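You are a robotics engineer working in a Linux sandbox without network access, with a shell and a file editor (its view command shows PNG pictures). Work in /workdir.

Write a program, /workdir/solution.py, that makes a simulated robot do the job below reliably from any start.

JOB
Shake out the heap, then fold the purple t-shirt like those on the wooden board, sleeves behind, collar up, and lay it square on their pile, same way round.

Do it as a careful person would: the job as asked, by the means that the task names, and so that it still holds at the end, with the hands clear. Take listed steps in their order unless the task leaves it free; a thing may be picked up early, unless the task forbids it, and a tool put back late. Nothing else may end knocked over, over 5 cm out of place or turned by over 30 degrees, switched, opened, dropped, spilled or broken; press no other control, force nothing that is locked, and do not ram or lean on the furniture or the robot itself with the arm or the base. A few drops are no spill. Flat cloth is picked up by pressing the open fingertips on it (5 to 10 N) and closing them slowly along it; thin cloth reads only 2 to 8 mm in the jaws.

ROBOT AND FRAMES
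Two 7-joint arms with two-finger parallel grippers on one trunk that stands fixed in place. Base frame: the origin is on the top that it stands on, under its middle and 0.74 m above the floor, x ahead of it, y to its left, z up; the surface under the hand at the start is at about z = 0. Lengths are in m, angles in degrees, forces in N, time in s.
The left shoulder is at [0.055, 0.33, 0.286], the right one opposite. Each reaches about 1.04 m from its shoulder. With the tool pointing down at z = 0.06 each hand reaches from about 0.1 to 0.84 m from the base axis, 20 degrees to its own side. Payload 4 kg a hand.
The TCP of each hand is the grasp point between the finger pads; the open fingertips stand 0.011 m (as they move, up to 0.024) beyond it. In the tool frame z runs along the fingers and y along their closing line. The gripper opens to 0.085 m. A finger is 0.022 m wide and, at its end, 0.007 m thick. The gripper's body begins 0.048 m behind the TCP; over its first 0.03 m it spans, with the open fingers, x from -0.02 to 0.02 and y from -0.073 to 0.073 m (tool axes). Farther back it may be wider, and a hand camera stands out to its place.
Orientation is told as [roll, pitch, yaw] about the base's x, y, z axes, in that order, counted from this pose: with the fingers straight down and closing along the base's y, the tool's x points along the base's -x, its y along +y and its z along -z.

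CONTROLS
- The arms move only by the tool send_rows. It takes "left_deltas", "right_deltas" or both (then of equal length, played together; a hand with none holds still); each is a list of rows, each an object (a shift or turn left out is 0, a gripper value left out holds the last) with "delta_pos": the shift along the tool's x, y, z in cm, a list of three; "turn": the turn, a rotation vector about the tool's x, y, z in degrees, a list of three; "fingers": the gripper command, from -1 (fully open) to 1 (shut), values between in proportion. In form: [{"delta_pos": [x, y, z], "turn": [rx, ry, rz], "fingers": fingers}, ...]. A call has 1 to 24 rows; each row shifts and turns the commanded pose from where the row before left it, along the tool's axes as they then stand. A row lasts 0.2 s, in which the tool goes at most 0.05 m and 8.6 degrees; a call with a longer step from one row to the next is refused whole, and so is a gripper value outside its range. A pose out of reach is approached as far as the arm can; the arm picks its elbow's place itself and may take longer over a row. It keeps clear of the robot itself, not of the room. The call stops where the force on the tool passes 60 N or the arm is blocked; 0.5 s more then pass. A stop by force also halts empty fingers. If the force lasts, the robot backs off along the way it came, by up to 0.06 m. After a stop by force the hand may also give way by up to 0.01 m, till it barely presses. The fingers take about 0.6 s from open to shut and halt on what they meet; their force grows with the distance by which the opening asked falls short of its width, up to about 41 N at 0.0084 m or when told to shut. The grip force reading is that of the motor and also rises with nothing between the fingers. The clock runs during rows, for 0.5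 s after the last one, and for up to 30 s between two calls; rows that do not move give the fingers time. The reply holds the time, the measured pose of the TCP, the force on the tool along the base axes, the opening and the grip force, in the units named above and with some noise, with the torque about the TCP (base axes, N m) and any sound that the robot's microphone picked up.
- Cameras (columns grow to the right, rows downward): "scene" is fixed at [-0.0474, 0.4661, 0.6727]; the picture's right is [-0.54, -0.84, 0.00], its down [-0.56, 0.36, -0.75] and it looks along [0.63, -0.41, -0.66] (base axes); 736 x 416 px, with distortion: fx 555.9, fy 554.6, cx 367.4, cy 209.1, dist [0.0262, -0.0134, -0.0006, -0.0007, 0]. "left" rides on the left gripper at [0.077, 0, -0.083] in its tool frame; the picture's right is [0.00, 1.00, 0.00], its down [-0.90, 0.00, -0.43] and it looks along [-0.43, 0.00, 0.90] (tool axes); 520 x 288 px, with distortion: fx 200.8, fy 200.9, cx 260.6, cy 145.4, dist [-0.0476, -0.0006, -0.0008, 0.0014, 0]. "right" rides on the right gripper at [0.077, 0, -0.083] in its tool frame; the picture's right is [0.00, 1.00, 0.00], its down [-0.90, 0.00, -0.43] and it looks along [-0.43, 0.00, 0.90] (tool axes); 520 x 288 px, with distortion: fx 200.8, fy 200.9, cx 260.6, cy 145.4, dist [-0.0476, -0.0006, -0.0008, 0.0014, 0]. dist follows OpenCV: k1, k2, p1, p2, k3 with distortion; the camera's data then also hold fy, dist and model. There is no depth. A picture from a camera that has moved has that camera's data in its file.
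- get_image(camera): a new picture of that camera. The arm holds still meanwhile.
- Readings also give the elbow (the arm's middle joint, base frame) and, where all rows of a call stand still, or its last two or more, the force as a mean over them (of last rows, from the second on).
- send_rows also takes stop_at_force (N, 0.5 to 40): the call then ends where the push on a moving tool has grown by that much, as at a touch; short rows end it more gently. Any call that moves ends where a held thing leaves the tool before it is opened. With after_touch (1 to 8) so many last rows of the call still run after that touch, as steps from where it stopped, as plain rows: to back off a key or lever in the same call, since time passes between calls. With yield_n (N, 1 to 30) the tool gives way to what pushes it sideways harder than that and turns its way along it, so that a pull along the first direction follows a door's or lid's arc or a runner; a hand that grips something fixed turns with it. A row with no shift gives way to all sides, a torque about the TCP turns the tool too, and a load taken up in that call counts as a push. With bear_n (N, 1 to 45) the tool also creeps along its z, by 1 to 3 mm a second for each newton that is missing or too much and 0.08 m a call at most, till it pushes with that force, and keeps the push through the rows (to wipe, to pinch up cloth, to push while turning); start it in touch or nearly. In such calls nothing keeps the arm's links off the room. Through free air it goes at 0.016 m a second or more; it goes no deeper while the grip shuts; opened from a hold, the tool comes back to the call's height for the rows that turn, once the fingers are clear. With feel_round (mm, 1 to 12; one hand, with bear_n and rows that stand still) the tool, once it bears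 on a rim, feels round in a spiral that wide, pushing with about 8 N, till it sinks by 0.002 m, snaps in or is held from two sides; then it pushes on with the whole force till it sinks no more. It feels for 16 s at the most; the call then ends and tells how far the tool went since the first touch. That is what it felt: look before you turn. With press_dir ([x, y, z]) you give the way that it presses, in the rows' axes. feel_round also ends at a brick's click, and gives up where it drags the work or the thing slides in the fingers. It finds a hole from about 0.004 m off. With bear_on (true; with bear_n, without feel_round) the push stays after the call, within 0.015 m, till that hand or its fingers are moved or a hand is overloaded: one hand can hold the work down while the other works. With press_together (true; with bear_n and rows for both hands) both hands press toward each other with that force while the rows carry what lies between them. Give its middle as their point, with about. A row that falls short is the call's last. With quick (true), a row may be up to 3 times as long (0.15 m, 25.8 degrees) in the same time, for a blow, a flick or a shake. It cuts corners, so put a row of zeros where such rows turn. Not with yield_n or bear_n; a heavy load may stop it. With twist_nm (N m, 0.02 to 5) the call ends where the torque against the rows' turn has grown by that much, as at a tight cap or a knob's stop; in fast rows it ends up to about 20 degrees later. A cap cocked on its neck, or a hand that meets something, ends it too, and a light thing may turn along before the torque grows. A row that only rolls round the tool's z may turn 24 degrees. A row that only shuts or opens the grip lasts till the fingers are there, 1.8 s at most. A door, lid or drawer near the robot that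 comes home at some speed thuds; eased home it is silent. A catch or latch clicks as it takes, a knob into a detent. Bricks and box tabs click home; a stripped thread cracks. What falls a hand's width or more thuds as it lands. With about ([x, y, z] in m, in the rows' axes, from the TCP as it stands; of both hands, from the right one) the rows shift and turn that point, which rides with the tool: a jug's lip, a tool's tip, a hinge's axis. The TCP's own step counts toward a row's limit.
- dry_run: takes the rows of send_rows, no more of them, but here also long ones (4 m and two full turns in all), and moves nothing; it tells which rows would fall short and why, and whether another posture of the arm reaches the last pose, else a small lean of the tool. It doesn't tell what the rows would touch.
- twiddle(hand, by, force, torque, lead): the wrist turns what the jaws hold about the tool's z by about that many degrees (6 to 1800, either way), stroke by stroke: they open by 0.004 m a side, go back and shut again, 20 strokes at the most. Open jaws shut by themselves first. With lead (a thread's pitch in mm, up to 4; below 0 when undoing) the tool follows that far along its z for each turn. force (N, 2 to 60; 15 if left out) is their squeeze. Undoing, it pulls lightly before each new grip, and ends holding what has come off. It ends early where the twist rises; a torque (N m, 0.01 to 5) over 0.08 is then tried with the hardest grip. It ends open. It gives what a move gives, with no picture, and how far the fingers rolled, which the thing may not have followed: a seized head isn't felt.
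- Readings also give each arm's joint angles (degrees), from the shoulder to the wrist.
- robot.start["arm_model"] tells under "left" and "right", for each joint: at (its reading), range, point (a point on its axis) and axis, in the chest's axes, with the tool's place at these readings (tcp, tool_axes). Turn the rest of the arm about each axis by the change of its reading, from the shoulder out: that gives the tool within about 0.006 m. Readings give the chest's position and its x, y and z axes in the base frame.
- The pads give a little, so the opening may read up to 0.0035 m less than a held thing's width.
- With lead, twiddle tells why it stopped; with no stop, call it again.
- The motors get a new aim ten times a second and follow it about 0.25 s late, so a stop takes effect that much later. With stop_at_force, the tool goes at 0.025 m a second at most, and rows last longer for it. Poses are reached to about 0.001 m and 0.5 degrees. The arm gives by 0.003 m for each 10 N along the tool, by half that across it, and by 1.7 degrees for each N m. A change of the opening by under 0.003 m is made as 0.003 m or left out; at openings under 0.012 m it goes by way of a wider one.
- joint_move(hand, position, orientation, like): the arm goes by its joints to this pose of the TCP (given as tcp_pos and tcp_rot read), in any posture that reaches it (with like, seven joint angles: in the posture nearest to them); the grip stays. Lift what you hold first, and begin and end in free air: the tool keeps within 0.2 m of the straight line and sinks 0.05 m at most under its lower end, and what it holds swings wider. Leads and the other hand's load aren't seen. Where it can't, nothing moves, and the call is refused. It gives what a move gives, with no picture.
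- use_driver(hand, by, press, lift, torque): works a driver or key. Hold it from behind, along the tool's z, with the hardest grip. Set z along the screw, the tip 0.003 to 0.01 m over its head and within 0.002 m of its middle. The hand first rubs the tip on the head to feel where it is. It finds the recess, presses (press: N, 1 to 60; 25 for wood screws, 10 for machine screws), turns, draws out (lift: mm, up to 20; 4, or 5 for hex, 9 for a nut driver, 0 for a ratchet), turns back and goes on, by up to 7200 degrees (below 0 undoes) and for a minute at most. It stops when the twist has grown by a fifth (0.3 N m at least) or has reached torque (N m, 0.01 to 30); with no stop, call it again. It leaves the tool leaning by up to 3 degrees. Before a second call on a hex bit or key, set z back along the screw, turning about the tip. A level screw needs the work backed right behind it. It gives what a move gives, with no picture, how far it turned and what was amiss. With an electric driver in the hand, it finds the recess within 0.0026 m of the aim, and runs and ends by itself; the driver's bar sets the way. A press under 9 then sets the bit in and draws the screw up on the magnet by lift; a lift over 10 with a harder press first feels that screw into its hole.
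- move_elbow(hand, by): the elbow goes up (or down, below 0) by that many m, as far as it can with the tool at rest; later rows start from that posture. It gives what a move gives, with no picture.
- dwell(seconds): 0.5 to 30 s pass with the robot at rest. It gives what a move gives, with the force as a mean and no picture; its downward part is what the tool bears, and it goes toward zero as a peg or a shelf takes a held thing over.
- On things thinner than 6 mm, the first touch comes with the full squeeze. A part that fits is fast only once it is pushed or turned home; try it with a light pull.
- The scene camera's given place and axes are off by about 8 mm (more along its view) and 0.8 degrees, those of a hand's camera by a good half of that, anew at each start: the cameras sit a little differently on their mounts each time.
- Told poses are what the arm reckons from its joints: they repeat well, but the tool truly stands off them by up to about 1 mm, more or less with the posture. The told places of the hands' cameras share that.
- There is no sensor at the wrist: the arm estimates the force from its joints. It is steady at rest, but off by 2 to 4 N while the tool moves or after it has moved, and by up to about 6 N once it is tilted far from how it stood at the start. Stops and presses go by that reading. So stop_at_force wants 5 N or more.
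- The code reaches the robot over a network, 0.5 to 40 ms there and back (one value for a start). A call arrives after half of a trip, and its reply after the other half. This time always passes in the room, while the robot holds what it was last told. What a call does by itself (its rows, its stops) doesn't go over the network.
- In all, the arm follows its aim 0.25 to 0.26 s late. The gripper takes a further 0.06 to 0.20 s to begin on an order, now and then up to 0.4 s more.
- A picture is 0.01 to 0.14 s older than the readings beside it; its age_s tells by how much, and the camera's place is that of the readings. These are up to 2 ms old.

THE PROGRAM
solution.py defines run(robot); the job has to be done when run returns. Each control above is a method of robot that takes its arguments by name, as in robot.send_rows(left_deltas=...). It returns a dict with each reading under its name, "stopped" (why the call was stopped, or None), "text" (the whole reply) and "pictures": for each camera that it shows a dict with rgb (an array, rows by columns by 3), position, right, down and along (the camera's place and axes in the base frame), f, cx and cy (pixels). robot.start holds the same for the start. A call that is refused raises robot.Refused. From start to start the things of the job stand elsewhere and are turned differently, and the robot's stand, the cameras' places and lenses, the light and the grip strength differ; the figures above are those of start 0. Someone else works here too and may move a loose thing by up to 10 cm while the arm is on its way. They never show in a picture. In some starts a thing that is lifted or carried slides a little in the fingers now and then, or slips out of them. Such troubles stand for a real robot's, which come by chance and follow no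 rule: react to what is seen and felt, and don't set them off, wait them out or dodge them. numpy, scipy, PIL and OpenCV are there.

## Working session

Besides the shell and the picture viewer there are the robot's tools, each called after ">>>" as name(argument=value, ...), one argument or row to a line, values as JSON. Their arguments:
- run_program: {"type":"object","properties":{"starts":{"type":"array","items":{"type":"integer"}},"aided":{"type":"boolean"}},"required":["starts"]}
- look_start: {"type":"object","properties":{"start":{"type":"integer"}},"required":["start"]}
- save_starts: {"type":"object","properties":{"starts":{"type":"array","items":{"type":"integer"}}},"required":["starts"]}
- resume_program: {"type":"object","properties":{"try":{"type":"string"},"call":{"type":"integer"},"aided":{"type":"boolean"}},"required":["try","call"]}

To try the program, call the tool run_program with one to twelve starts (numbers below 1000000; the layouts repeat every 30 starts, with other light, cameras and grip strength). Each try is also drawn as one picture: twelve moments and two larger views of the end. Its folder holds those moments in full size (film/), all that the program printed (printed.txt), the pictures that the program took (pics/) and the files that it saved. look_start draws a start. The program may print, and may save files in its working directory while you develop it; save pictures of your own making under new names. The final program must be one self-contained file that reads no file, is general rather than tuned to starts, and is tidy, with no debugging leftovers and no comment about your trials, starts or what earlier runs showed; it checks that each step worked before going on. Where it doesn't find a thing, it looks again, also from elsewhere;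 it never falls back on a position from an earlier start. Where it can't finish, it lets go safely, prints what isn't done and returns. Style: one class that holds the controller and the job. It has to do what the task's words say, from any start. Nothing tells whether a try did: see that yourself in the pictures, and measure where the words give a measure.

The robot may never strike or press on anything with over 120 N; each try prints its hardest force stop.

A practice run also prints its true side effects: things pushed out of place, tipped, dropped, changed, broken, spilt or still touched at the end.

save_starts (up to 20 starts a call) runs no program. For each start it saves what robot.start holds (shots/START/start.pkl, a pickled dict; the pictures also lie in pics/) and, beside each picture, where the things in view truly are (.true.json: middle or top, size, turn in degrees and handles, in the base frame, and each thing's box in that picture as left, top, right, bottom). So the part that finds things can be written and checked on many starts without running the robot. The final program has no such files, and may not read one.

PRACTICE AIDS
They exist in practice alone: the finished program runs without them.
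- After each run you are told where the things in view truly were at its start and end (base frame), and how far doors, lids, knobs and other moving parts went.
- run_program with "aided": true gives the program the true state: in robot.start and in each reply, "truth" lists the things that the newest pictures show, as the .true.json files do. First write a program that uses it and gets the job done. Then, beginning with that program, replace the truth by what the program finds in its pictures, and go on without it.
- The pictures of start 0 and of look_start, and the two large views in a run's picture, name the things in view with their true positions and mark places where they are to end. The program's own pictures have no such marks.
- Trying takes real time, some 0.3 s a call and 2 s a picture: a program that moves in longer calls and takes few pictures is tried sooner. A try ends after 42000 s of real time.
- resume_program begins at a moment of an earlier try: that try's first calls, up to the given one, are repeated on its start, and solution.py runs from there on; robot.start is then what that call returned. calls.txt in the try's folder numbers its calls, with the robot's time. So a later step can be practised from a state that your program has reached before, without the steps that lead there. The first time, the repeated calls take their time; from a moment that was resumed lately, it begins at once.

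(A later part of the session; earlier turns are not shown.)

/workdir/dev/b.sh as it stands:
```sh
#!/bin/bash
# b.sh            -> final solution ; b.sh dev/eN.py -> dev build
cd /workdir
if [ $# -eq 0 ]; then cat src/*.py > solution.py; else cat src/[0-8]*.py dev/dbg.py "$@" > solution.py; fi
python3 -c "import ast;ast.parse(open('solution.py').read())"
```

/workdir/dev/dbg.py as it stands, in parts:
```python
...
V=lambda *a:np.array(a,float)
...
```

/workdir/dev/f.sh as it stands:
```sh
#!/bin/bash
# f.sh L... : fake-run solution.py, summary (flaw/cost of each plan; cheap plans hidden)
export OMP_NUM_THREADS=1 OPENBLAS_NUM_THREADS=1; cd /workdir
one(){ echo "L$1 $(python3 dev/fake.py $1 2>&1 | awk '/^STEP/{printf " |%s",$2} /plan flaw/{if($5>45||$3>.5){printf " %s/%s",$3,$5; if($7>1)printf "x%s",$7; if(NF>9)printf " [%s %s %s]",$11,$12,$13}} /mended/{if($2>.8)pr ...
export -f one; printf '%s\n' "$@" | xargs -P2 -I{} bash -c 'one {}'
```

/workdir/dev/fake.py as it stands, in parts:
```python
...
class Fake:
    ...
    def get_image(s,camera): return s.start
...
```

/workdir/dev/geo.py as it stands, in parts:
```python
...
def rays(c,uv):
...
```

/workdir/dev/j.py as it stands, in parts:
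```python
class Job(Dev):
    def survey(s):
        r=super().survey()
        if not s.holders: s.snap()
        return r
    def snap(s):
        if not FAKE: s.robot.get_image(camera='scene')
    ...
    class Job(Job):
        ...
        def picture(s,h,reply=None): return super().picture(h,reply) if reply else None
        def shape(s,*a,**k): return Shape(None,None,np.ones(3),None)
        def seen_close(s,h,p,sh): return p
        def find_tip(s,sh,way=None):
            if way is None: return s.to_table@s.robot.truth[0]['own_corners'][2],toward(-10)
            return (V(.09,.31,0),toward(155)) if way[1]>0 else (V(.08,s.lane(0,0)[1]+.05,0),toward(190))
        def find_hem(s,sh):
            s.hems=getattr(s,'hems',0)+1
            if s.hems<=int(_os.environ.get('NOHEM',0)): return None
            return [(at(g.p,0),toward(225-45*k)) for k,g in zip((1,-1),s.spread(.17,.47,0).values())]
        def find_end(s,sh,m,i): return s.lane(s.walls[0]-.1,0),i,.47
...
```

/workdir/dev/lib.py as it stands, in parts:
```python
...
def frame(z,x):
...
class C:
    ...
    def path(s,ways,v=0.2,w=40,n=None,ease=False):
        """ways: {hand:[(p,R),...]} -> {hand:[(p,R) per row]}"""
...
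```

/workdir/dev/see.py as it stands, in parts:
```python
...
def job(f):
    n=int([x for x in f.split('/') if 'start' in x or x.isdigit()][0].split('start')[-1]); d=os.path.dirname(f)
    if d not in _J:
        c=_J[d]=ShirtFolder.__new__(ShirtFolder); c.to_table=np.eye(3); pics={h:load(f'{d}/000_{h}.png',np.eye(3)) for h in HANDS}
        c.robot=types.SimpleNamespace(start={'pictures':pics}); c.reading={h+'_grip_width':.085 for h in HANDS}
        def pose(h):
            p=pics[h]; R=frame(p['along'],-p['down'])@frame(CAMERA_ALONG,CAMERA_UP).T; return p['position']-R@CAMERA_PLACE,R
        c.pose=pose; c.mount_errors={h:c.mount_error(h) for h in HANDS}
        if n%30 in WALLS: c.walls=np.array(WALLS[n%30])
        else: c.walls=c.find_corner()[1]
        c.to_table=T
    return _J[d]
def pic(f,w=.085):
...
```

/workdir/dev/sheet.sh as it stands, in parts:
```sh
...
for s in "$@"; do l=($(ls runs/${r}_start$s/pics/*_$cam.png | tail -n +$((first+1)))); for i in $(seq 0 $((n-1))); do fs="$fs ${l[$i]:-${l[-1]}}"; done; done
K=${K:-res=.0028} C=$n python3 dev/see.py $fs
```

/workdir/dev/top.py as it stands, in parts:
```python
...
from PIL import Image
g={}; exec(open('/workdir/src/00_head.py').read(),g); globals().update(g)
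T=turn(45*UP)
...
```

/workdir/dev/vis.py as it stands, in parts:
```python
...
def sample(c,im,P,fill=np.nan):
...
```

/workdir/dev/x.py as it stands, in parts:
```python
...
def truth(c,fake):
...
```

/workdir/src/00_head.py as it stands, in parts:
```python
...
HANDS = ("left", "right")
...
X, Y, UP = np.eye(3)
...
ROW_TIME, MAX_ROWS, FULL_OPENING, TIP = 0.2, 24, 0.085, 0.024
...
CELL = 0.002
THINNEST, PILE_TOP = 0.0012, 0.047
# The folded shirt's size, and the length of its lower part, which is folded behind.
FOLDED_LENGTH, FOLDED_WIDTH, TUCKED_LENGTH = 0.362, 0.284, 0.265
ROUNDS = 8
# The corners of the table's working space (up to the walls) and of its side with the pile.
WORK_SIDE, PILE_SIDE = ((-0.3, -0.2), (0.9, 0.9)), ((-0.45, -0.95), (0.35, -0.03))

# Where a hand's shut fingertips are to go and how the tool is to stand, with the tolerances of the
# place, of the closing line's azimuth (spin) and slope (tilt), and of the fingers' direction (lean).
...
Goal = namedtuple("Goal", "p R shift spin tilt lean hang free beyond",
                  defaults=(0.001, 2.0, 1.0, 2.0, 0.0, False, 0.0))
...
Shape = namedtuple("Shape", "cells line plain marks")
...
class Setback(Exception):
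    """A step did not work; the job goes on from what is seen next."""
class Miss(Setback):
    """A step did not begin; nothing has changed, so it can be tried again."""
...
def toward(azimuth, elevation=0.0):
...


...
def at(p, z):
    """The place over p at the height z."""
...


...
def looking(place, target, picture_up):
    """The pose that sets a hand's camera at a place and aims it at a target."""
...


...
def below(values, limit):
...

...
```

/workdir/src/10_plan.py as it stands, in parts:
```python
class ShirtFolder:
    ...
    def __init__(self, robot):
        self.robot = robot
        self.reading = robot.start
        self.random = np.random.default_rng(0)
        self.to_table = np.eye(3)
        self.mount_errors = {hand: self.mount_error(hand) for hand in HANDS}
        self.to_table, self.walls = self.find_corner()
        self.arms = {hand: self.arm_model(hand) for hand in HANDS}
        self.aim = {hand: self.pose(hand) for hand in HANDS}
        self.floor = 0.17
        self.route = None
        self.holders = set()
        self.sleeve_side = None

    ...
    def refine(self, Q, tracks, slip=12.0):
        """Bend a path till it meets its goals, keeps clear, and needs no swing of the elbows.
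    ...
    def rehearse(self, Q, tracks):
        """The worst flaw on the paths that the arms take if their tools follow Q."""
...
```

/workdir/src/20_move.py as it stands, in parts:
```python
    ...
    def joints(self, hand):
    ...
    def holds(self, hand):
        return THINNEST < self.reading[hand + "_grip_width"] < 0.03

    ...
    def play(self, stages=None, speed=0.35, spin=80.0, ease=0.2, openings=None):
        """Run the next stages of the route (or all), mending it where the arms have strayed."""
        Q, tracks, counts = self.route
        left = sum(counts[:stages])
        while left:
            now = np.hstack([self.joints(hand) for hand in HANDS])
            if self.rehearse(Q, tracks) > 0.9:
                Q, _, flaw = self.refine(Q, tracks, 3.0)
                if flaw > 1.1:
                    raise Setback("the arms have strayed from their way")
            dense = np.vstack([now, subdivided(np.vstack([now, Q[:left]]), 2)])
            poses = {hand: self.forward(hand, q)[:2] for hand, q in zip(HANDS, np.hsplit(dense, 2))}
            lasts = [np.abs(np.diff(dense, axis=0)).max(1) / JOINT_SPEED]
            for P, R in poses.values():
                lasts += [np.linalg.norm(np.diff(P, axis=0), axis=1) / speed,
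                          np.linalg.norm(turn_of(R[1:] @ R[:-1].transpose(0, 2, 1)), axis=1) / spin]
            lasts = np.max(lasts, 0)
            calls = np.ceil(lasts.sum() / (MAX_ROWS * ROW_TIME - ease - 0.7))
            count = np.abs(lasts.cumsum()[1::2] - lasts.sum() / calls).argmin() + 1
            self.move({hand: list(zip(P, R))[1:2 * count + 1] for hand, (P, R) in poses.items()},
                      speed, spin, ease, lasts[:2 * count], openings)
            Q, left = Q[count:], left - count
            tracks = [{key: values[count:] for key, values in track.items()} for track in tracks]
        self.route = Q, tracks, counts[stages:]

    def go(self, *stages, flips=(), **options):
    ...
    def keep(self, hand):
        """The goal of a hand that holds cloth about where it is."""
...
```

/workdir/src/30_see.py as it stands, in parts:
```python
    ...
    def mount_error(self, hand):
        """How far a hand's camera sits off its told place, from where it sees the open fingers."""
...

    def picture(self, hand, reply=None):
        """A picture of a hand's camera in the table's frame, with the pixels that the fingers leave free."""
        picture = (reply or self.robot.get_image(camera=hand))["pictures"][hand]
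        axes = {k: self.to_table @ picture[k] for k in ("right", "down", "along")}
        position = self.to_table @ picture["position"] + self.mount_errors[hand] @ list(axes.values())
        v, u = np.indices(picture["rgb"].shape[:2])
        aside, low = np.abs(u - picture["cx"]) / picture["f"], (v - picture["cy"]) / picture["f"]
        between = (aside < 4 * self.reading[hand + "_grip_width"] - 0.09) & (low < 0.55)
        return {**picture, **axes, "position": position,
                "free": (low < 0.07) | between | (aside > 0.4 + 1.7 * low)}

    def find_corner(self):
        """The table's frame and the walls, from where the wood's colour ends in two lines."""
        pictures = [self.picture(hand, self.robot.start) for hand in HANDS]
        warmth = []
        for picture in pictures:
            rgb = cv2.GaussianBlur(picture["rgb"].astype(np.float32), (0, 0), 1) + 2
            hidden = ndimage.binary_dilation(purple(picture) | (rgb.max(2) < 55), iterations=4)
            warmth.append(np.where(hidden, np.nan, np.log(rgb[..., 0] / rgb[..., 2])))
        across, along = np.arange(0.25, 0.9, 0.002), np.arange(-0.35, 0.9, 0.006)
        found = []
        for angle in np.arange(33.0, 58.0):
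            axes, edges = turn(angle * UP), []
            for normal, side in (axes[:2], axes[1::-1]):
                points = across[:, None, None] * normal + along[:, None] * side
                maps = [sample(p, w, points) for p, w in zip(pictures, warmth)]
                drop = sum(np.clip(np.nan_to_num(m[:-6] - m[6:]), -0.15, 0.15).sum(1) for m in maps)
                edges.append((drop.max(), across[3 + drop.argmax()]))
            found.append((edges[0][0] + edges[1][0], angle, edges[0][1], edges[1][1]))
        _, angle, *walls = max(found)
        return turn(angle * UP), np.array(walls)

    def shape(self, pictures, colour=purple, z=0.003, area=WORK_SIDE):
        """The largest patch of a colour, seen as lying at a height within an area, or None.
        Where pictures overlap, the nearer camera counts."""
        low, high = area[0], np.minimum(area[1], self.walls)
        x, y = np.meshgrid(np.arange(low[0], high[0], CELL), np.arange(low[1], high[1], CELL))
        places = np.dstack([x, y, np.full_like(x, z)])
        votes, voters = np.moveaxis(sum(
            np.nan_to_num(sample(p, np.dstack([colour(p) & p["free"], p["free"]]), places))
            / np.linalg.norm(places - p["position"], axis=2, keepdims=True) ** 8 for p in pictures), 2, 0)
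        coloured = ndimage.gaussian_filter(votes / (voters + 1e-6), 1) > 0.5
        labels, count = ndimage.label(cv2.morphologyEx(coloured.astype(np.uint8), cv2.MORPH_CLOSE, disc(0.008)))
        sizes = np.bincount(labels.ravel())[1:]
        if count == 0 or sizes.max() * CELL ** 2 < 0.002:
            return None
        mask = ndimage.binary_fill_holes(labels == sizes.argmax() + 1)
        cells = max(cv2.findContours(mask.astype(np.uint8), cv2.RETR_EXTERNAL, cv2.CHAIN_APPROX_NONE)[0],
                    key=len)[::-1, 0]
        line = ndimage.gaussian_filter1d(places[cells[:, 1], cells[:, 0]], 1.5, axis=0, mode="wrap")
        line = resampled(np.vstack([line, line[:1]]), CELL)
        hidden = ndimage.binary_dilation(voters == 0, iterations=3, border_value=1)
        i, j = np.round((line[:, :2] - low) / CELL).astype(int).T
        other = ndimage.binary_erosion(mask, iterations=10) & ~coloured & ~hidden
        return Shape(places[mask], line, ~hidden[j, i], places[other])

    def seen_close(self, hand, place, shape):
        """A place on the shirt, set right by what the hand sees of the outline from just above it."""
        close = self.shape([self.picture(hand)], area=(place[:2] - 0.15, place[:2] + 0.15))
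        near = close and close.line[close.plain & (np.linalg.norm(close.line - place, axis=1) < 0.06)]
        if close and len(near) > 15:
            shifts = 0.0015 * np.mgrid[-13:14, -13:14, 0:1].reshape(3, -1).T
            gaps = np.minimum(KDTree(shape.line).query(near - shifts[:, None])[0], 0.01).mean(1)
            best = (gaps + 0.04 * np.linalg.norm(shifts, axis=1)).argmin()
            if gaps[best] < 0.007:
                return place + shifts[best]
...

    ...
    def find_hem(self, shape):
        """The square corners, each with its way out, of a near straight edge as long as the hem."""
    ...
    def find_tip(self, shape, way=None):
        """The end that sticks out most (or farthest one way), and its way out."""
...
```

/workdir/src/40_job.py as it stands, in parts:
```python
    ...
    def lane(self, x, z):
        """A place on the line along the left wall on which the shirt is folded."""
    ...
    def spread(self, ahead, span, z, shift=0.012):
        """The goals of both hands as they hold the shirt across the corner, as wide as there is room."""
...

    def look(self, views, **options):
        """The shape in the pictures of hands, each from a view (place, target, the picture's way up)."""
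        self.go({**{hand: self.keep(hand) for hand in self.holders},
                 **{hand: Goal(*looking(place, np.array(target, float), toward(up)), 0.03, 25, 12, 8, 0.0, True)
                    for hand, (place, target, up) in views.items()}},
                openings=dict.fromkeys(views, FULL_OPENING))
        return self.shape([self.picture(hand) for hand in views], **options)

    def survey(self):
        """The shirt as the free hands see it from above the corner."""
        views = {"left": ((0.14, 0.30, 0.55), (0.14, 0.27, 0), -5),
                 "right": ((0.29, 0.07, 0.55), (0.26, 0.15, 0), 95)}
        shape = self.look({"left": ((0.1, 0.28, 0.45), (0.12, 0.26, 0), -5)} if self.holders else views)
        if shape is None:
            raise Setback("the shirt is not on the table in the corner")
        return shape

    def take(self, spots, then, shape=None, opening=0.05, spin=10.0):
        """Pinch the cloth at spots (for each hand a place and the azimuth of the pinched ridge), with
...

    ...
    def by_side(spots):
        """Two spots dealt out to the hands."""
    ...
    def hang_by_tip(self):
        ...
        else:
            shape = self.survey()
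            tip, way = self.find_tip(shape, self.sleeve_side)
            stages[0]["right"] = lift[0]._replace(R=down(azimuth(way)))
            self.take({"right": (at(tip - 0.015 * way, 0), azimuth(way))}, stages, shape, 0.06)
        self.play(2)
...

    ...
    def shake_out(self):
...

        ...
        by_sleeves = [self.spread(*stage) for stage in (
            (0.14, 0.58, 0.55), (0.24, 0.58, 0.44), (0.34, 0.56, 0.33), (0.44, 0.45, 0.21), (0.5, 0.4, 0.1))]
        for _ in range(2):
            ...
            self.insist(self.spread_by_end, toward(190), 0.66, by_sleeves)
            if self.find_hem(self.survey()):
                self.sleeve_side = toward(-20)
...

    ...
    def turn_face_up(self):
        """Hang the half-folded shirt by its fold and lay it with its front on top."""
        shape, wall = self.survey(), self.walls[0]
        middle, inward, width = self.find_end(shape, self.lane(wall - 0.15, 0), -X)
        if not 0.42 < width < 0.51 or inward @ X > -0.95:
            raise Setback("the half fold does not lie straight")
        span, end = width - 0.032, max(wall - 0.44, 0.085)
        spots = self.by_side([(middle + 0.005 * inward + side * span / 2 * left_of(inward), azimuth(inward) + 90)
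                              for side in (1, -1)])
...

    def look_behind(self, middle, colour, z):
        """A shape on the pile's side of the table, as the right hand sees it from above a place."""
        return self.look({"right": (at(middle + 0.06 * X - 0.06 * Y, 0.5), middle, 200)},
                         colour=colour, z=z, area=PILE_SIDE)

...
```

View /workdir/runs/020_start15/film.png

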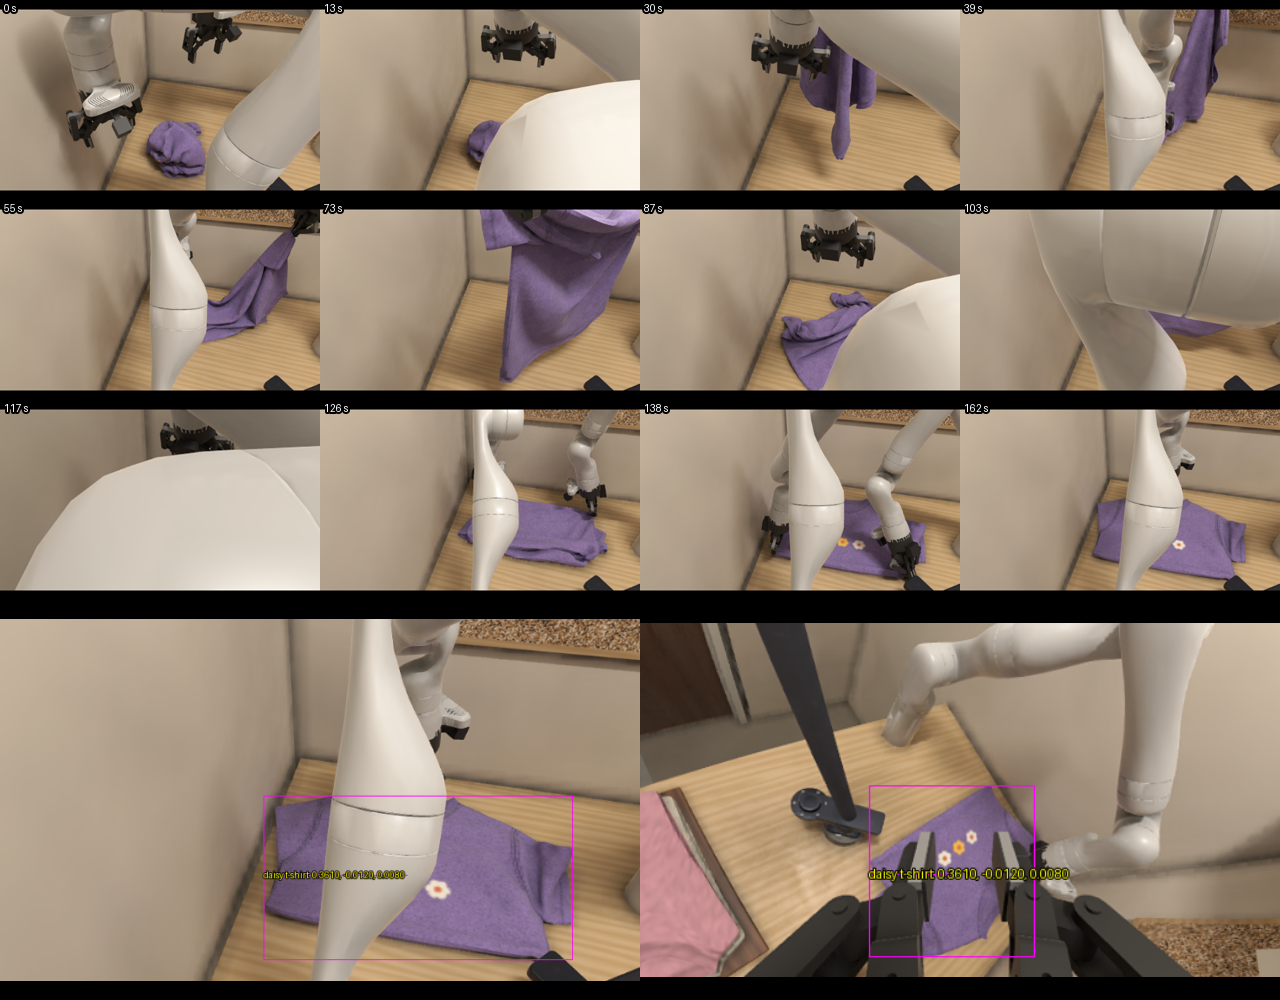

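```bash
cd /workdir && for s in 0 4 8; do echo "--- s$s"; awk '/^STEP/{print} /^TAKE/{print} /pic left/{print} /^Try/{print}' runs/020_start$s/log.txt | sed '/STEP hem/,$d' | cut -c1-190; done; python3 - <<'EOF'
from PIL import Image
ims=[Image.open(f'/workdir/runs/020_start{s}/film.png').crop((0,0,1280,400)) for s in (0,4,8)]
o=Image.new('RGB',(1280,1200))
for i,m in enumerate(ims): o.paste(m,(0,400*i))
o.save('/workdir/pics/m.png')
EOF
for s in 1 2 3 5 9 10 14 15; do echo "s$s $(awk '/^STEP hem/{f=1} f&&/pic left/{print; exit}' runs/020_start$s/log.txt | cut -c1-190)"; done
```

```text
--- s0
STEP tip
#2 pic left own [[0.127, 0.297, 0.004], [0.098, 0.402, 0.002], [0.247, 0.313, 0.012], [0.059, 0.322, 0.001]] neck [0.148 0.503 0.004] open 0.12
TAKE {'right': ([-0.004, 0.5, 0.0], 117)}
Trying again: the shirt is not where it was seen
STEP tip
#8 pic left own [[0.127, 0.297, 0.004], [0.098, 0.402, 0.002], [0.247, 0.313, 0.012], [0.059, 0.322, 0.001]] neck [0.148 0.503 0.004] open 0.12
TAKE {'right': ([0.245, 0.335, 0.0], -36)}
STEP diag
#21 pic left own [[0.197, 0.306, 0.002], [0.429, 0.185, 0.082], [0.402, 0.149, 0.577], [0.38, 0.138, 0.003]] neck [0.324 0.18  0.31 ] open 0.09
TAKE {'left': ([0.217, 0.311, 0.0], 175)}
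#23 pic left own [[0.197, 0.306, 0.002], [0.429, 0.184, 0.083], [0.401, 0.149, 0.577], [0.38, 0.138, 0.003]] neck [0.324 0.178 0.31 ] open 0.09
STEP ab
#33 pic left own [[0.427, 0.594, -0.003], [0.242, 0.297, 0.023], [0.409, 0.069, 0.37], [0.204, 0.32, 0.001]] neck [0.398 0.067 0.06 ] open 0.24
TAKE {'left': ([0.214, 0.339, 0.0], 171)}
#35 pic left own [[0.427, 0.594, -0.003], [0.242, 0.297, 0.023], [0.408, 0.069, 0.369], [0.204, 0.32, 0.001]] neck [0.397 0.066 0.06 ] open 0.24
#45 pic left own [[-0.109, 0.324, 0.002], [0.215, 0.004, 0.005], [0.417, 0.284, 0.111], [0.205, 0.544, 0.014]] neck [0.267 0.31  0.007] open 0.47
STEP tip
STEP diag
#53 pic left own [[0.202, 0.324, 0.002], [0.366, 0.175, 0.074], [0.402, 0.148, 0.578], [0.292, 0.186, 0.001]] neck [0.427 0.106 0.3  ] open 0.12
TAKE {'left': ([0.219, 0.336, 0.0], 170)}
#55 pic left own [[0.202, 0.324, 0.002], [0.366, 0.175, 0.076], [0.399, 0.15, 0.576], [0.292, 0.186, 0.001]] neck [0.424 0.106 0.301] open 0.12
STEP ab
#65 pic left own [[0.383, 0.585, 0.003], [0.291, 0.317, 0.021], [0.407, 0.072, 0.368], [0.212, 0.324, 0.001]] neck [0.381 0.053 0.067] open 0.25
TAKE {'left': ([0.218, 0.34, 0.0], 164)}
#67 pic left own [[0.383, 0.585, 0.003], [0.291, 0.317, 0.021], [0.407, 0.071, 0.368], [0.212, 0.324, 0.001]] neck [0.38  0.054 0.068] open 0.25
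#77 pic left own [[-0.081, 0.293, 0.002], [0.23, -0.028, 0.002], [0.416, 0.286, 0.111], [0.223, 0.528, 0.008]] neck [0.27  0.297 0.007] open 0.47
--- s4
STEP tip
#2 pic left own [[0.104, 0.14, 0.004], [0.1, 0.248, 0.002], [0.224, 0.127, 0.012], [0.043, 0.18, 0.001]] neck [0.172 0.334 0.004] open 0.12
TAKE {'right': ([0.224, 0.148, 0.0], -49)}
STEP diag
#15 pic left own [[0.211, 0.315, 0.002], [0.411, 0.166, 0.084], [0.406, 0.146, 0.579], [0.342, 0.227, 0.001]] neck [0.389 0.097 0.313] open 0.1
TAKE {'left': ([0.229, 0.306, 0.0], 168)}
#17 pic left own [[0.211, 0.315, 0.002], [0.409, 0.165, 0.084], [0.405, 0.148, 0.577], [0.343, 0.228, 0.001]] neck [0.389 0.097 0.313] open 0.1
STEP ab
#27 pic left own [[0.506, 0.321, 0.003], [0.254, 0.142, 0.027], [0.41, -0.077, 0.374], [0.209, 0.168, 0.001]] neck [ 0.414 -0.083  0.066] open 0.24
TAKE {'left': ([0.21, 0.182, 0.0], 173)}
#29 pic left own [[0.506, 0.321, 0.003], [0.254, 0.142, 0.027], [0.41, -0.077, 0.375], [0.209, 0.168, 0.001]] neck [ 0.414 -0.081  0.068] open 0.24
#39 pic left own [[-0.036, 0.289, 0.014], [0.274, -0.055, 0.001], [0.468, 0.162, 0.116], [0.323, 0.404, 0.015]] neck [0.343 0.177 0.018] open 0.42
STEP tip
STEP diag
#47 pic left own [[0.248, 0.288, 0.016], [0.368, 0.158, 0.081], [0.407, 0.146, 0.578], [0.273, 0.226, 0.012]] neck [0.396 0.106 0.312] open 0.08
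TAKE {'left': ([0.263, 0.272, 0.0], 147)}
#49 pic left own [[0.248, 0.288, 0.016], [0.368, 0.159, 0.082], [0.406, 0.146, 0.578], [0.273, 0.226, 0.012]] neck [0.396 0.106 0.313] open 0.08
STEP ab
#59 pic left own [[0.416, 0.441, 0.032], [0.375, 0.22, 0.006], [0.413, -0.078, 0.374], [0.35, 0.324, 0.004]] neck [ 0.406 -0.014  0.065] open 0.18
TAKE {'left': ([0.392, 0.026, 0.0], -92)}
#61 pic left own [[0.44, 0.404, 0.014], [0.373, 0.182, 0.006], [0.411, -0.083, 0.377], [0.353, 0.288, 0.004]] neck [ 0.411 -0.044  0.073] open 0.18
Trying again: the shirt is not where it was seen
STEP ab
#63 pic left own [[0.44, 0.404, 0.014], [0.373, 0.182, 0.006], [0.412, -0.083, 0.379], [0.354, 0.287, 0.004]] neck [ 0.407 -0.042  0.072] open 0.17
TAKE {'left': ([0.378, 0.006, 0.0], -96)}
#65 pic left own [[0.444, 0.388, 0.014], [0.372, 0.167, 0.006], [0.413, -0.086, 0.383], [0.355, 0.273, 0.004]] neck [ 0.422 -0.048  0.08 ] open 0.18
Trying again: a pinch caught no cloth
STEP ab
#71 pic left own [[0.442, 0.373, 0.014], [0.368, 0.153, 0.006], [0.412, -0.083, 0.381], [0.352, 0.259, 0.004]] neck [ 0.386 -0.068  0.071] open 0.18
TAKE {'left': ([0.362, -0.045, 0.0], -90)}
#73 pic left own [[0.438, 0.361, 0.014], [0.369, 0.139, 0.006], [0.413, -0.088, 0.386], [0.351, 0.246, 0.004]] neck [ 0.41  -0.079  0.078] open 0.18
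STEP down
--- s8
STEP tip
#2 pic left own [[0.059, 0.186, 0.004], [0.061, 0.294, 0.002], [0.178, 0.167, 0.012], [-0.0, 0.229, 0.001]] neck [0.136 0.377 0.004] open 0.12
TAKE {'right': ([0.182, 0.188, 0.0], -47)}
STEP diag
#15 pic left own [[0.208, 0.346, 0.002], [0.412, 0.182, 0.07], [0.401, 0.144, 0.576], [0.359, 0.186, 0.001]] neck [0.345 0.112 0.297] open 0.11
TAKE {'left': ([0.214, 0.337, 0.0], 180)}
#17 pic left own [[0.208, 0.346, 0.002], [0.41, 0.182, 0.07], [0.401, 0.144, 0.576], [0.359, 0.186, 0.001]] neck [0.342 0.115 0.297] open 0.11
STEP ab
#27 pic left own [[0.39, 0.479, 0.005], [0.243, 0.202, 0.012], [0.407, -0.032, 0.375], [0.182, 0.207, 0.001]] neck [ 0.403 -0.048  0.06 ] open 0.24
TAKE {'left': ([0.188, 0.223, 0.0], 172)}
#29 pic left own [[0.39, 0.479, 0.005], [0.243, 0.202, 0.011], [0.405, -0.032, 0.378], [0.182, 0.207, 0.001]] neck [ 0.403 -0.048  0.061] open 0.24
#39 pic left own [[-0.033, 0.276, 0.002], [0.305, -0.029, 0.002], [0.409, 0.203, 0.116], [0.317, 0.392, 0.01]] neck [0.246 0.188 0.019] open 0.43
STEP tip
STEP diag
#47 pic left own [[0.234, 0.357, 0.002], [0.395, 0.217, 0.066], [0.401, 0.145, 0.577], [0.281, 0.241, 0.014]] neck [0.38  0.091 0.292] open 0.1
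TAKE {'left': ([0.251, 0.35, 0.0], 144)}
#49 pic left own [[0.234, 0.357, 0.002], [0.395, 0.216, 0.066], [0.4, 0.144, 0.577], [0.281, 0.241, 0.014]] neck [0.385 0.091 0.29 ] open 0.1
STEP ab
#59 pic left own [[0.402, 0.49, -0.008], [0.216, 0.19, 0.024], [0.405, -0.03, 0.377], [0.199, 0.218, 0.001]] neck [ 0.387 -0.038  0.053] open 0.26
TAKE {'left': ([0.2, 0.232, 0.0], 174)}
#61 pic left own [[0.402, 0.49, -0.008], [0.216, 0.19, 0.024], [0.404, -0.032, 0.378], [0.199, 0.218, 0.001]] neck [ 0.387 -0.038  0.054] open 0.26
#71 pic left own [[-0.056, 0.265, 0.002], [0.308, -0.038, 0.002], [0.409, 0.204, 0.116], [0.291, 0.424, 0.015]] neck [0.289 0.237 0.006] open 0.41
s1 #42 pic left own [[-0.117, 0.314, 0.008], [0.235, 0.0, 0.001], [0.445, 0.353, 0.026], [0.224, 0.518, 0.01]] neck [0.264 0.301 0.005] open 0.49
s2 #42 pic left own [[-0.015, 0.218, 0.002], [0.317, -0.084, 0.001], [0.497, 0.234, 0.009], [0.295, 0.383, 0.047]] neck [0.319 0.168 0.009] open 0.41
s3 #42 pic left own [[-0.016, 0.205, 0.002], [0.342, -0.076, 0.002], [0.436, 0.156, 0.059], [0.341, 0.369, 0.021]] neck [0.307 0.153 0.025] open 0.43
s5 #43 pic left own [[-0.088, 0.31, 0.006], [0.212, -0.006, 0.002], [0.499, 0.269, 0.018], [0.211, 0.539, 0.026]] neck [0.282 0.295 0.007] open 0.49
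s9 #42 pic left own [[-0.023, 0.262, 0.001], [0.293, -0.048, 0.002], [0.467, 0.291, 0.019], [0.294, 0.443, 0.012]] neck [0.292 0.234 0.006] open 0.43
s10 #42 pic left own [[-0.026, 0.267, 0.002], [0.292, -0.053, 0.002], [0.435, 0.346, 0.02], [0.286, 0.487, 0.007]] neck [0.303 0.248 0.006] open 0.46
s14 #42 pic left own [[-0.02, 0.255, 0.002], [0.309, -0.043, 0.002], [0.425, 0.333, 0.015], [0.312, 0.415, 0.004]] neck [0.318 0.221 0.016] open 0.42
s15 #48 pic left own [[-0.063, 0.25, 0.009], [0.289, -0.029, 0.001], [0.453, 0.315, 0.031], [0.266, 0.478, 0.005]] neck [0.295 0.241 0.008] open 0.48
```

View /workdir/pics/m.png

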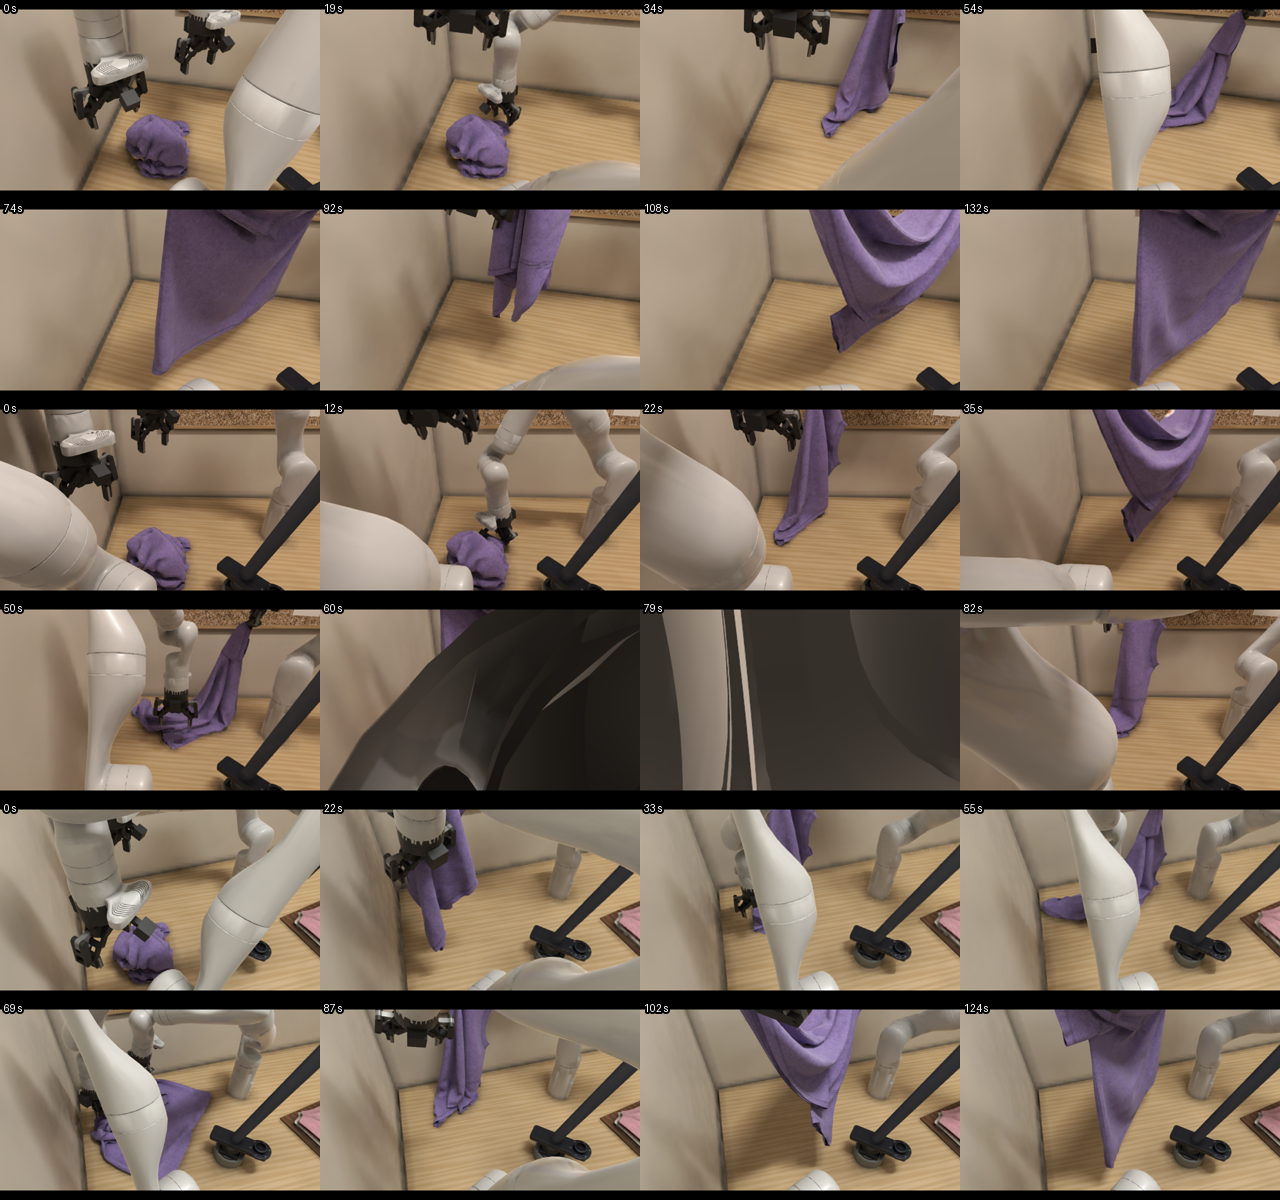

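```bash
cd /workdir && cat > /tmp/a.py <<'EOF'
import cv2,numpy as np
from PIL import Image
ims=[]
for s in range(20):
    h='left' if s%2 else 'right'
    rgb=np.array(Image.open(f'shots/{s}/pics/000_{h}.png').convert('RGB')); b=cv2.GaussianBlur(rgb.astype(np.float32),(0,0),.8)
    v,u=np.indices(rgb.shape[:2]); aside,low=abs(u-260)/200,(v-145)/200
    zone=(low>.07)&(aside<.4+1.7*low)
    vivid=(np.ptp(b,axis=2)>.2*b.max(2)+8)
    o=rgb.copy(); o[zone&~vivid]=(0,255,0); o[zone&vivid&(b.max(2)<75)]=(255,0,0)
    ims.append(np.vstack([rgb[150:,60:460],o[150:,60:460]]))
Image.fromarray(np.vstack([np.hstack(ims[i:i+4]) for i in range(0,20,4)])).resize((1400,1207)).save('pics/m.png')
EOF
python3 /tmp/a.py
```

```text
(no output)
```

View /workdir/pics/m.png

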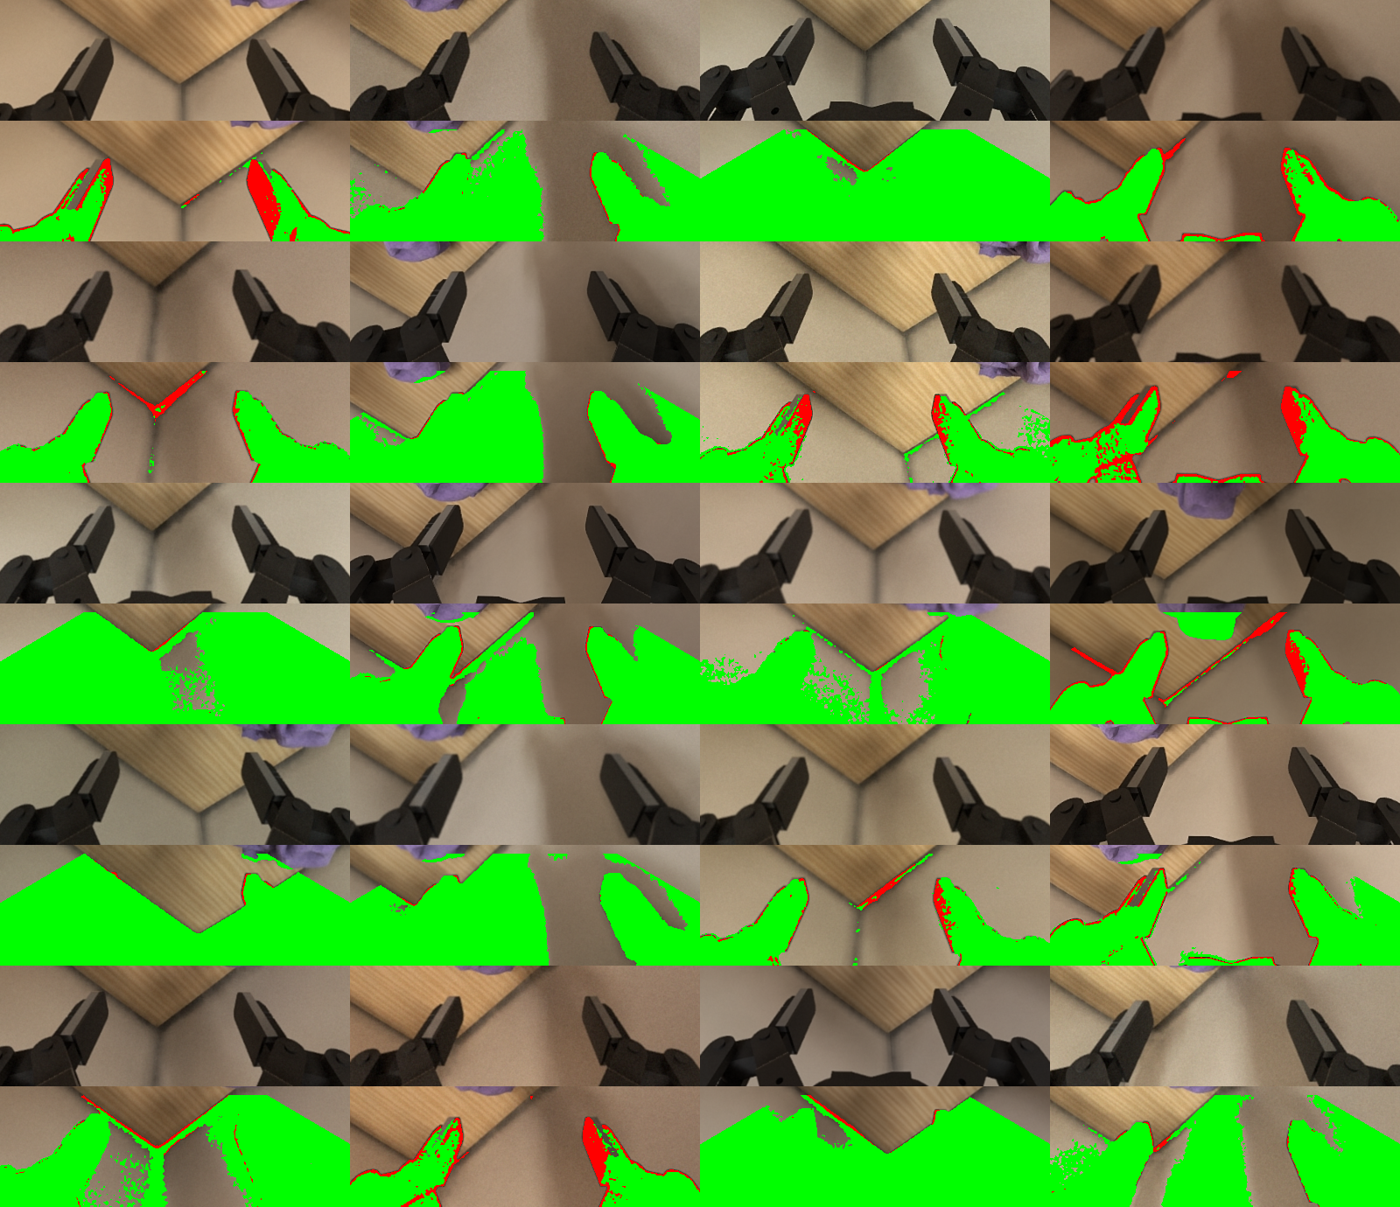

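```bash
cd /workdir && python3 - <<'EOF'
p='src/30_see.py'; s=open(p).read()
a=s.index("    def picture(self"); b=s.index("    def find_corner")
s=s[:a]+'''    def free_pixels(self, hand):
        """The pixels of a hand's camera that the open fingers do not cover."""
        picture, (tip, R) = self.picture(hand, self.robot.start), self.pose(hand)
        ways = rays(picture, np.dstack(np.indices(picture["rgb"].shape[:2])[::-1])) @ R
        origin, free = (picture["position"] - tip) @ R, True
        for x in (-0.012, 0, 0.012, 0.02):
            _, y, z = np.moveaxis(origin + ways * (x - origin[0]) / np.minimum(ways[..., :1], -1e-3), 2, 0)
            finger = (z < -0.011 - 5 * below(0.012, x)) & (abs(y) > 0.041) & (abs(y) < 0.046 - 0.55 * z)
            free &= ~finger & (z > -0.07)
        return free

    def picture(self, hand, reply=None):
        """A picture of a hand's camera, with the camera's true place and its axes in the table's frame."""
        picture = (reply or self.robot.get_image(camera=hand))["pictures"][hand]
        axes = {k: self.to_table @ picture[k] for k in ("right", "down", "along")}
        position = self.to_table @ picture["position"] + self.mount_errors[hand] @ list(axes.values())
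        return {**picture, **axes, "position": position, "hand": hand}

'''+s[b:]
s=s.replace('''            np.nan_to_num(sample(p, np.dstack([colour(p) & p["free"], p["free"]]), places))
''','''            np.nan_to_num(sample(p, np.dstack([colour(p) & self.free[p["hand"]], self.free[p["hand"]]]), places))
''')
open(p,'w').write(s)
p='src/10_plan.py'; s=open(p).read()
s=s.replace('''        self.to_table, self.walls = self.find_corner()
''','''        self.free = {hand: self.free_pixels(hand) for hand in HANDS}
        self.to_table, self.walls = self.find_corner()
''')
open(p,'w').write(s)
p='dev/see.py'; s=open(p).read()
s=s.replace("c.mount_errors={h:c.mount_error(h) for h in HANDS}","c.mount_errors={h:c.mount_error(h) for h in HANDS}; c.free={h:c.free_pixels(h) for h in HANDS}")
open(p,'w').write(s)
EOF
cat > /tmp/a.py <<'EOF'
import sys; sys.path.insert(0,'/workdir/dev')
from see import *
ims=[]
for s in range(0,20,2):
    h='left' if s%4 else 'right'; f=f'shots/{s}/pics/000_{h}.png'; c=job(f); o=pic(f)['rgb'].copy()
    m=c.free[h].astype(np.uint8); o[cv2.dilate(m,np.ones((3,3)))!=m]=(0,255,0); ims.append(o[140:,30:490])
Image.fromarray(np.vstack([np.hstack(ims[i:i+3]) for i in range(0,9,3)])).save('pics/m.png')
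EOF
python3 /tmp/a.py
```

```text
(no output)
```

View /workdir/pics/m.png

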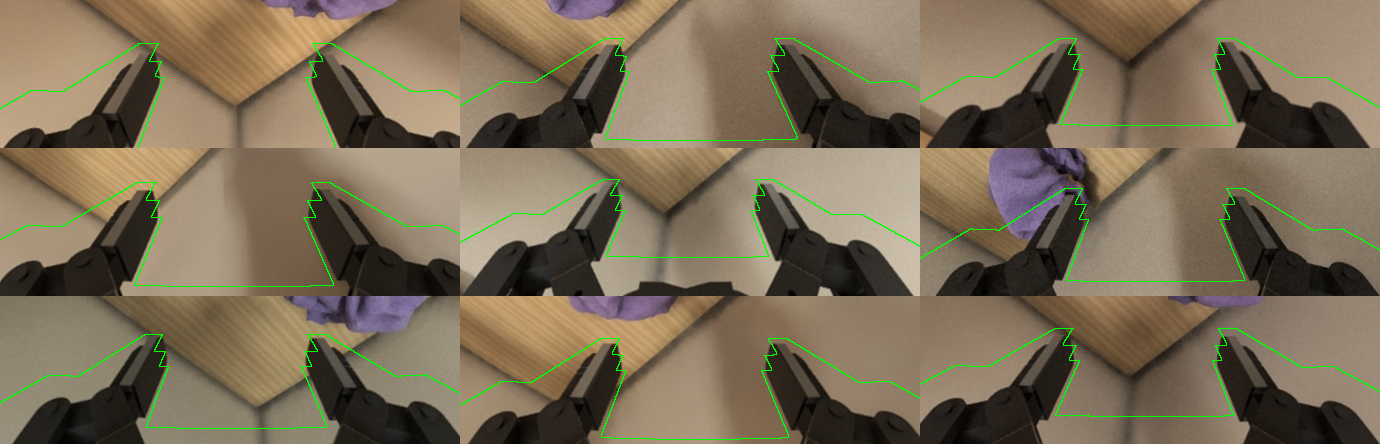

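```bash
cd /workdir && python3 - <<'EOF'
p='src/30_see.py'; s=open(p).read()
s=s.replace("for x in (-0.012, 0, 0.012, 0.02):","for x in np.linspace(-0.012, 0.02, 9):")
s=s.replace("(abs(y) < 0.046 - 0.55 * z)","(abs(y) < 0.049 - 0.3 * z)")
s=s.replace('''        close = self.shape([self.picture(hand)], area=(place[:2] - 0.15, place[:2] + 0.15))
        near = close and close.line[close.plain & (np.linalg.norm(close.line - place, axis=1) < 0.06)]''',
'''        close = self.shape([self.picture(hand)], z=shape.line[0, 2], area=(place[:2] - 0.15, place[:2] + 0.15))
        near = close and close.line[close.plain & (np.linalg.norm(close.line - place, axis=1) < 0.07)]''')
open(p,'w').write(s)

p='src/20_move.py'; s=open(p).read()
s=s.replace('''return THINNEST < self.reading[hand + "_grip_width"] < 0.03''','''return THINNEST < self.reading[hand + "_grip_width"] < THICKEST''')
s=s.replace('''            now = np.hstack([self.joints(hand) for hand in HANDS])
            if self.rehearse(Q, tracks) > 0.9:
                Q, _, flaw = self.refine(Q, tracks, 3.0)
                if flaw > 1.1:
                    raise Setback("the arms have strayed from their way")''','''            now = np.hstack([self.joints(hand) for hand in HANDS])
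            if self.rehearse(Q, tracks) > 0.9:
                Q, _, flaw = self.refine(Q, tracks, 3.0)
                if flaw > 1.15:
                    raise (Setback if self.holders else Miss)("the arms have strayed from their way")''')
open(p,'w').write(s)
p='src/00_head.py'; s=open(p).read()
s=s.replace("THINNEST, PILE_TOP = 0.0012, 0.047","THINNEST, THICKEST, PILE_TOP = 0.0024, 0.02, 0.047")
open(p,'w').write(s)

p='src/40_job.py'; s=open(p).read()
a=s.index("    def look(self"); b=s.index("    def take(self")
s=s[:a]+'''    def look(self, views, **options):
        """The shape in the pictures of hands, each taken from a place with the picture's top toward
        an azimuth, and so that the fingers leave free what lies below."""
        goals = {hand: self.keep(hand) for hand in self.holders}
        for hand, (place, top) in views.items():
            pose = looking(place, place - UP - 0.15 * toward(top), toward(top))
            goals[hand] = Goal(*pose, 0.025, 20, 10, 7, 0.0, True)
        self.go(goals, openings=dict.fromkeys(views, FULL_OPENING))
        return self.shape([self.picture(hand) for hand in views], **options)

    def survey(self, views=WHOLE_VIEW, z=0.003):
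        """The shirt in the corner, as seen from above."""
        shape = self.look(views, z=z)
        if shape is None:
            raise Setback("the shirt is not on the table in the corner")
        return shape

'''+s[b:]
s=s.replace('''            shape = self.survey()
            tip, way = self.find_tip(shape, self.sleeve_side)
''','''            middle = np.clip(self.survey().cells.mean(0)[:2], 0.04, self.walls - 0.15)
            shape = self.survey({"right": (at(middle, 0.55), 80)})
            tip, way = self.find_tip(shape, self.sleeve_side)
''')
s=s.replace('''        shape = self.survey()
        tip, way = self.find_tip(shape, way)
''','''        shape = self.survey(END_VIEW)
        tip, way = self.find_tip(shape, way)
        if np.linalg.norm(tip - self.aim["right"][0]) < 0.44:
            raise Setback("no far end of the shirt trails on the table")
''')
s=s.replace("if self.find_hem(self.survey()):","if self.find_hem(self.survey(HEM_VIEW)):")
s=s.replace('''        shape = self.survey()
        corners = self.find_hem(shape)
        if corners is None:
            raise Setback("the hem does not lie open")''','''        shape = self.survey(HEM_VIEW)
        corners = self.find_hem(shape)
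        if corners is None:
            raise Miss("the hem does not lie open")''')
s=s.replace("(0.14, 0.58, 0.55), (0.24, 0.58, 0.44), (0.34, 0.56, 0.33), (0.44, 0.45, 0.21), (0.5, 0.4, 0.1))]",
            "(0.19, 0.58, 0.55), (0.28, 0.58, 0.44), (0.37, 0.55, 0.33), (0.46, 0.45, 0.21), (0.52, 0.4, 0.1))]")
s=s.replace('''        shape, wall = self.survey(), self.walls[0]
''','''        shape, wall = self.survey(z=0.008), self.walls[0]
''')
s=s.replace('''        span, end = width - 0.032, max(wall - 0.44, 0.085)
        spots = self.by_side([(middle + 0.005 * inward''','''        span, end = width - 0.056, max(wall - 0.44, 0.085)
        spots = self.by_side([(middle + 0.012 * inward''')
s=s.replace('''        return self.look({"right": (at(middle + 0.06 * X - 0.06 * Y, 0.5), middle, 200)},
                         colour=colour, z=z, area=PILE_SIDE)''','''        return self.look({"right": (at(middle + 0.02 * X, 0.56), 200)}, colour=colour, z=z, area=PILE_SIDE)''')
s=s.replace('''        shape = self.survey()
        end, inward, width = self.find_end''','''        shape = self.survey(z=0.005)
        end, inward, width = self.find_end''')
open(p,'w').write(s)
p='src/00_head.py'; s=open(p).read()
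s=s.replace("ROUNDS = 8\n",'''ROUNDS = 8
# For the hands that look: the camera's place, and the azimuth of the picture's top.
WHOLE_VIEW = {"left": (np.array([0.15, 0.32, 0.55]), -5), "right": (np.array([0.3, 0.08, 0.55]), 95)}
END_VIEW, HEM_VIEW = {"left": (np.array([0.14, 0.29, 0.45]), -5)}, {"left": (np.array([0.15, 0.17, 0.5]), 35)}
''')
open(p,'w').write(s)
p='dev/j.py'; s=open(p).read()
s=s.replace('''    def survey(s):
        r=super().survey()
        if not s.holders: s.snap()
        return r
''','')
s=s.replace("def shape(s,*a,**k): return Shape(None,None,np.ones(3),None)","def shape(s,*a,**k): return Shape((s.to_table@s.robot.truth[0]['centre'])[None],None,np.ones(3),None)")
s=s.replace("return (V(.09,.31,0),toward(155)) if way[1]>0 else (V(.08,s.lane(0,0)[1]+.05,0),toward(190))","return (V(.2,.31,0),toward(165)) if way[1]>0 else (V(.19,min(s.walls[1]-.27,.33),0),toward(175))")
s=s.replace("s.spread(.17,.47,0)","s.spread(.2,.46,0)")
open(p,'w').write(s)
EOF
python3 /tmp/a.py; dev/b.sh dev/j.py dev/e15.py; time dev/f.sh 0 1 2 3 5 6 8 9 10 14
```

```text
L0  |tip |diag 0.41/54 |ab 0.15/63 |hem 0.68/286 |turn 0.28/78 |pile |carry 0.44/624x2 |look
L1  |tip |diag 0.41/49 |ab 0.15/57 |hem 0.66/284 |turn 0.28/69 |pile |carry 0.46/560x2 |look
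L2  |tip |diag 0.41/53 |ab 0.10/66 |hem 0.59/341x2 m8.49 Starting over: the arms have strayed from their way |down 0.12/65
L3  |tip |diag 0.42/48 |ab 0.15/60 |hem 0.58/250 |turn 0.39/160 |pile |carry 0.71/881x2 |look
L5  |tip |diag |ab |hem 0.43/195x2 |turn 0.25/86 |pile |carry 0.57/655 |look
L6  |tip |diag 0.41/50 |ab 0.16/59 |hem 0.67/290 |turn 0.24/71 |pile |carry 0.43/548x2 |look
L8  |tip |diag 0.37/47 |ab 0.14/69 |hem 0.73/277x2 |turn 0.41/138 |pile 0.66/17x2 |carry 0.43/569 |look
L9  |tip |diag 0.44/56 |ab 0.17/63 |hem 0.69/270x2 |turn 0.42/140 |pile 0.56/17 |carry 0.55/730 |look
L10  |tip |diag 0.43/48 |ab 0.14/47 |hem 0.61/303x2 |turn 0.27/104 |pile |carry 0.65/710 0.26/48 |look
L14  |tip |diag 0.43/48 |ab 0.11/49 |hem 0.65/292 |turn 0.33/137 |pile |carry 0.42/603x2 |look
real	1m21.287s
user	2m32.154s
sys	0m2.098s
```

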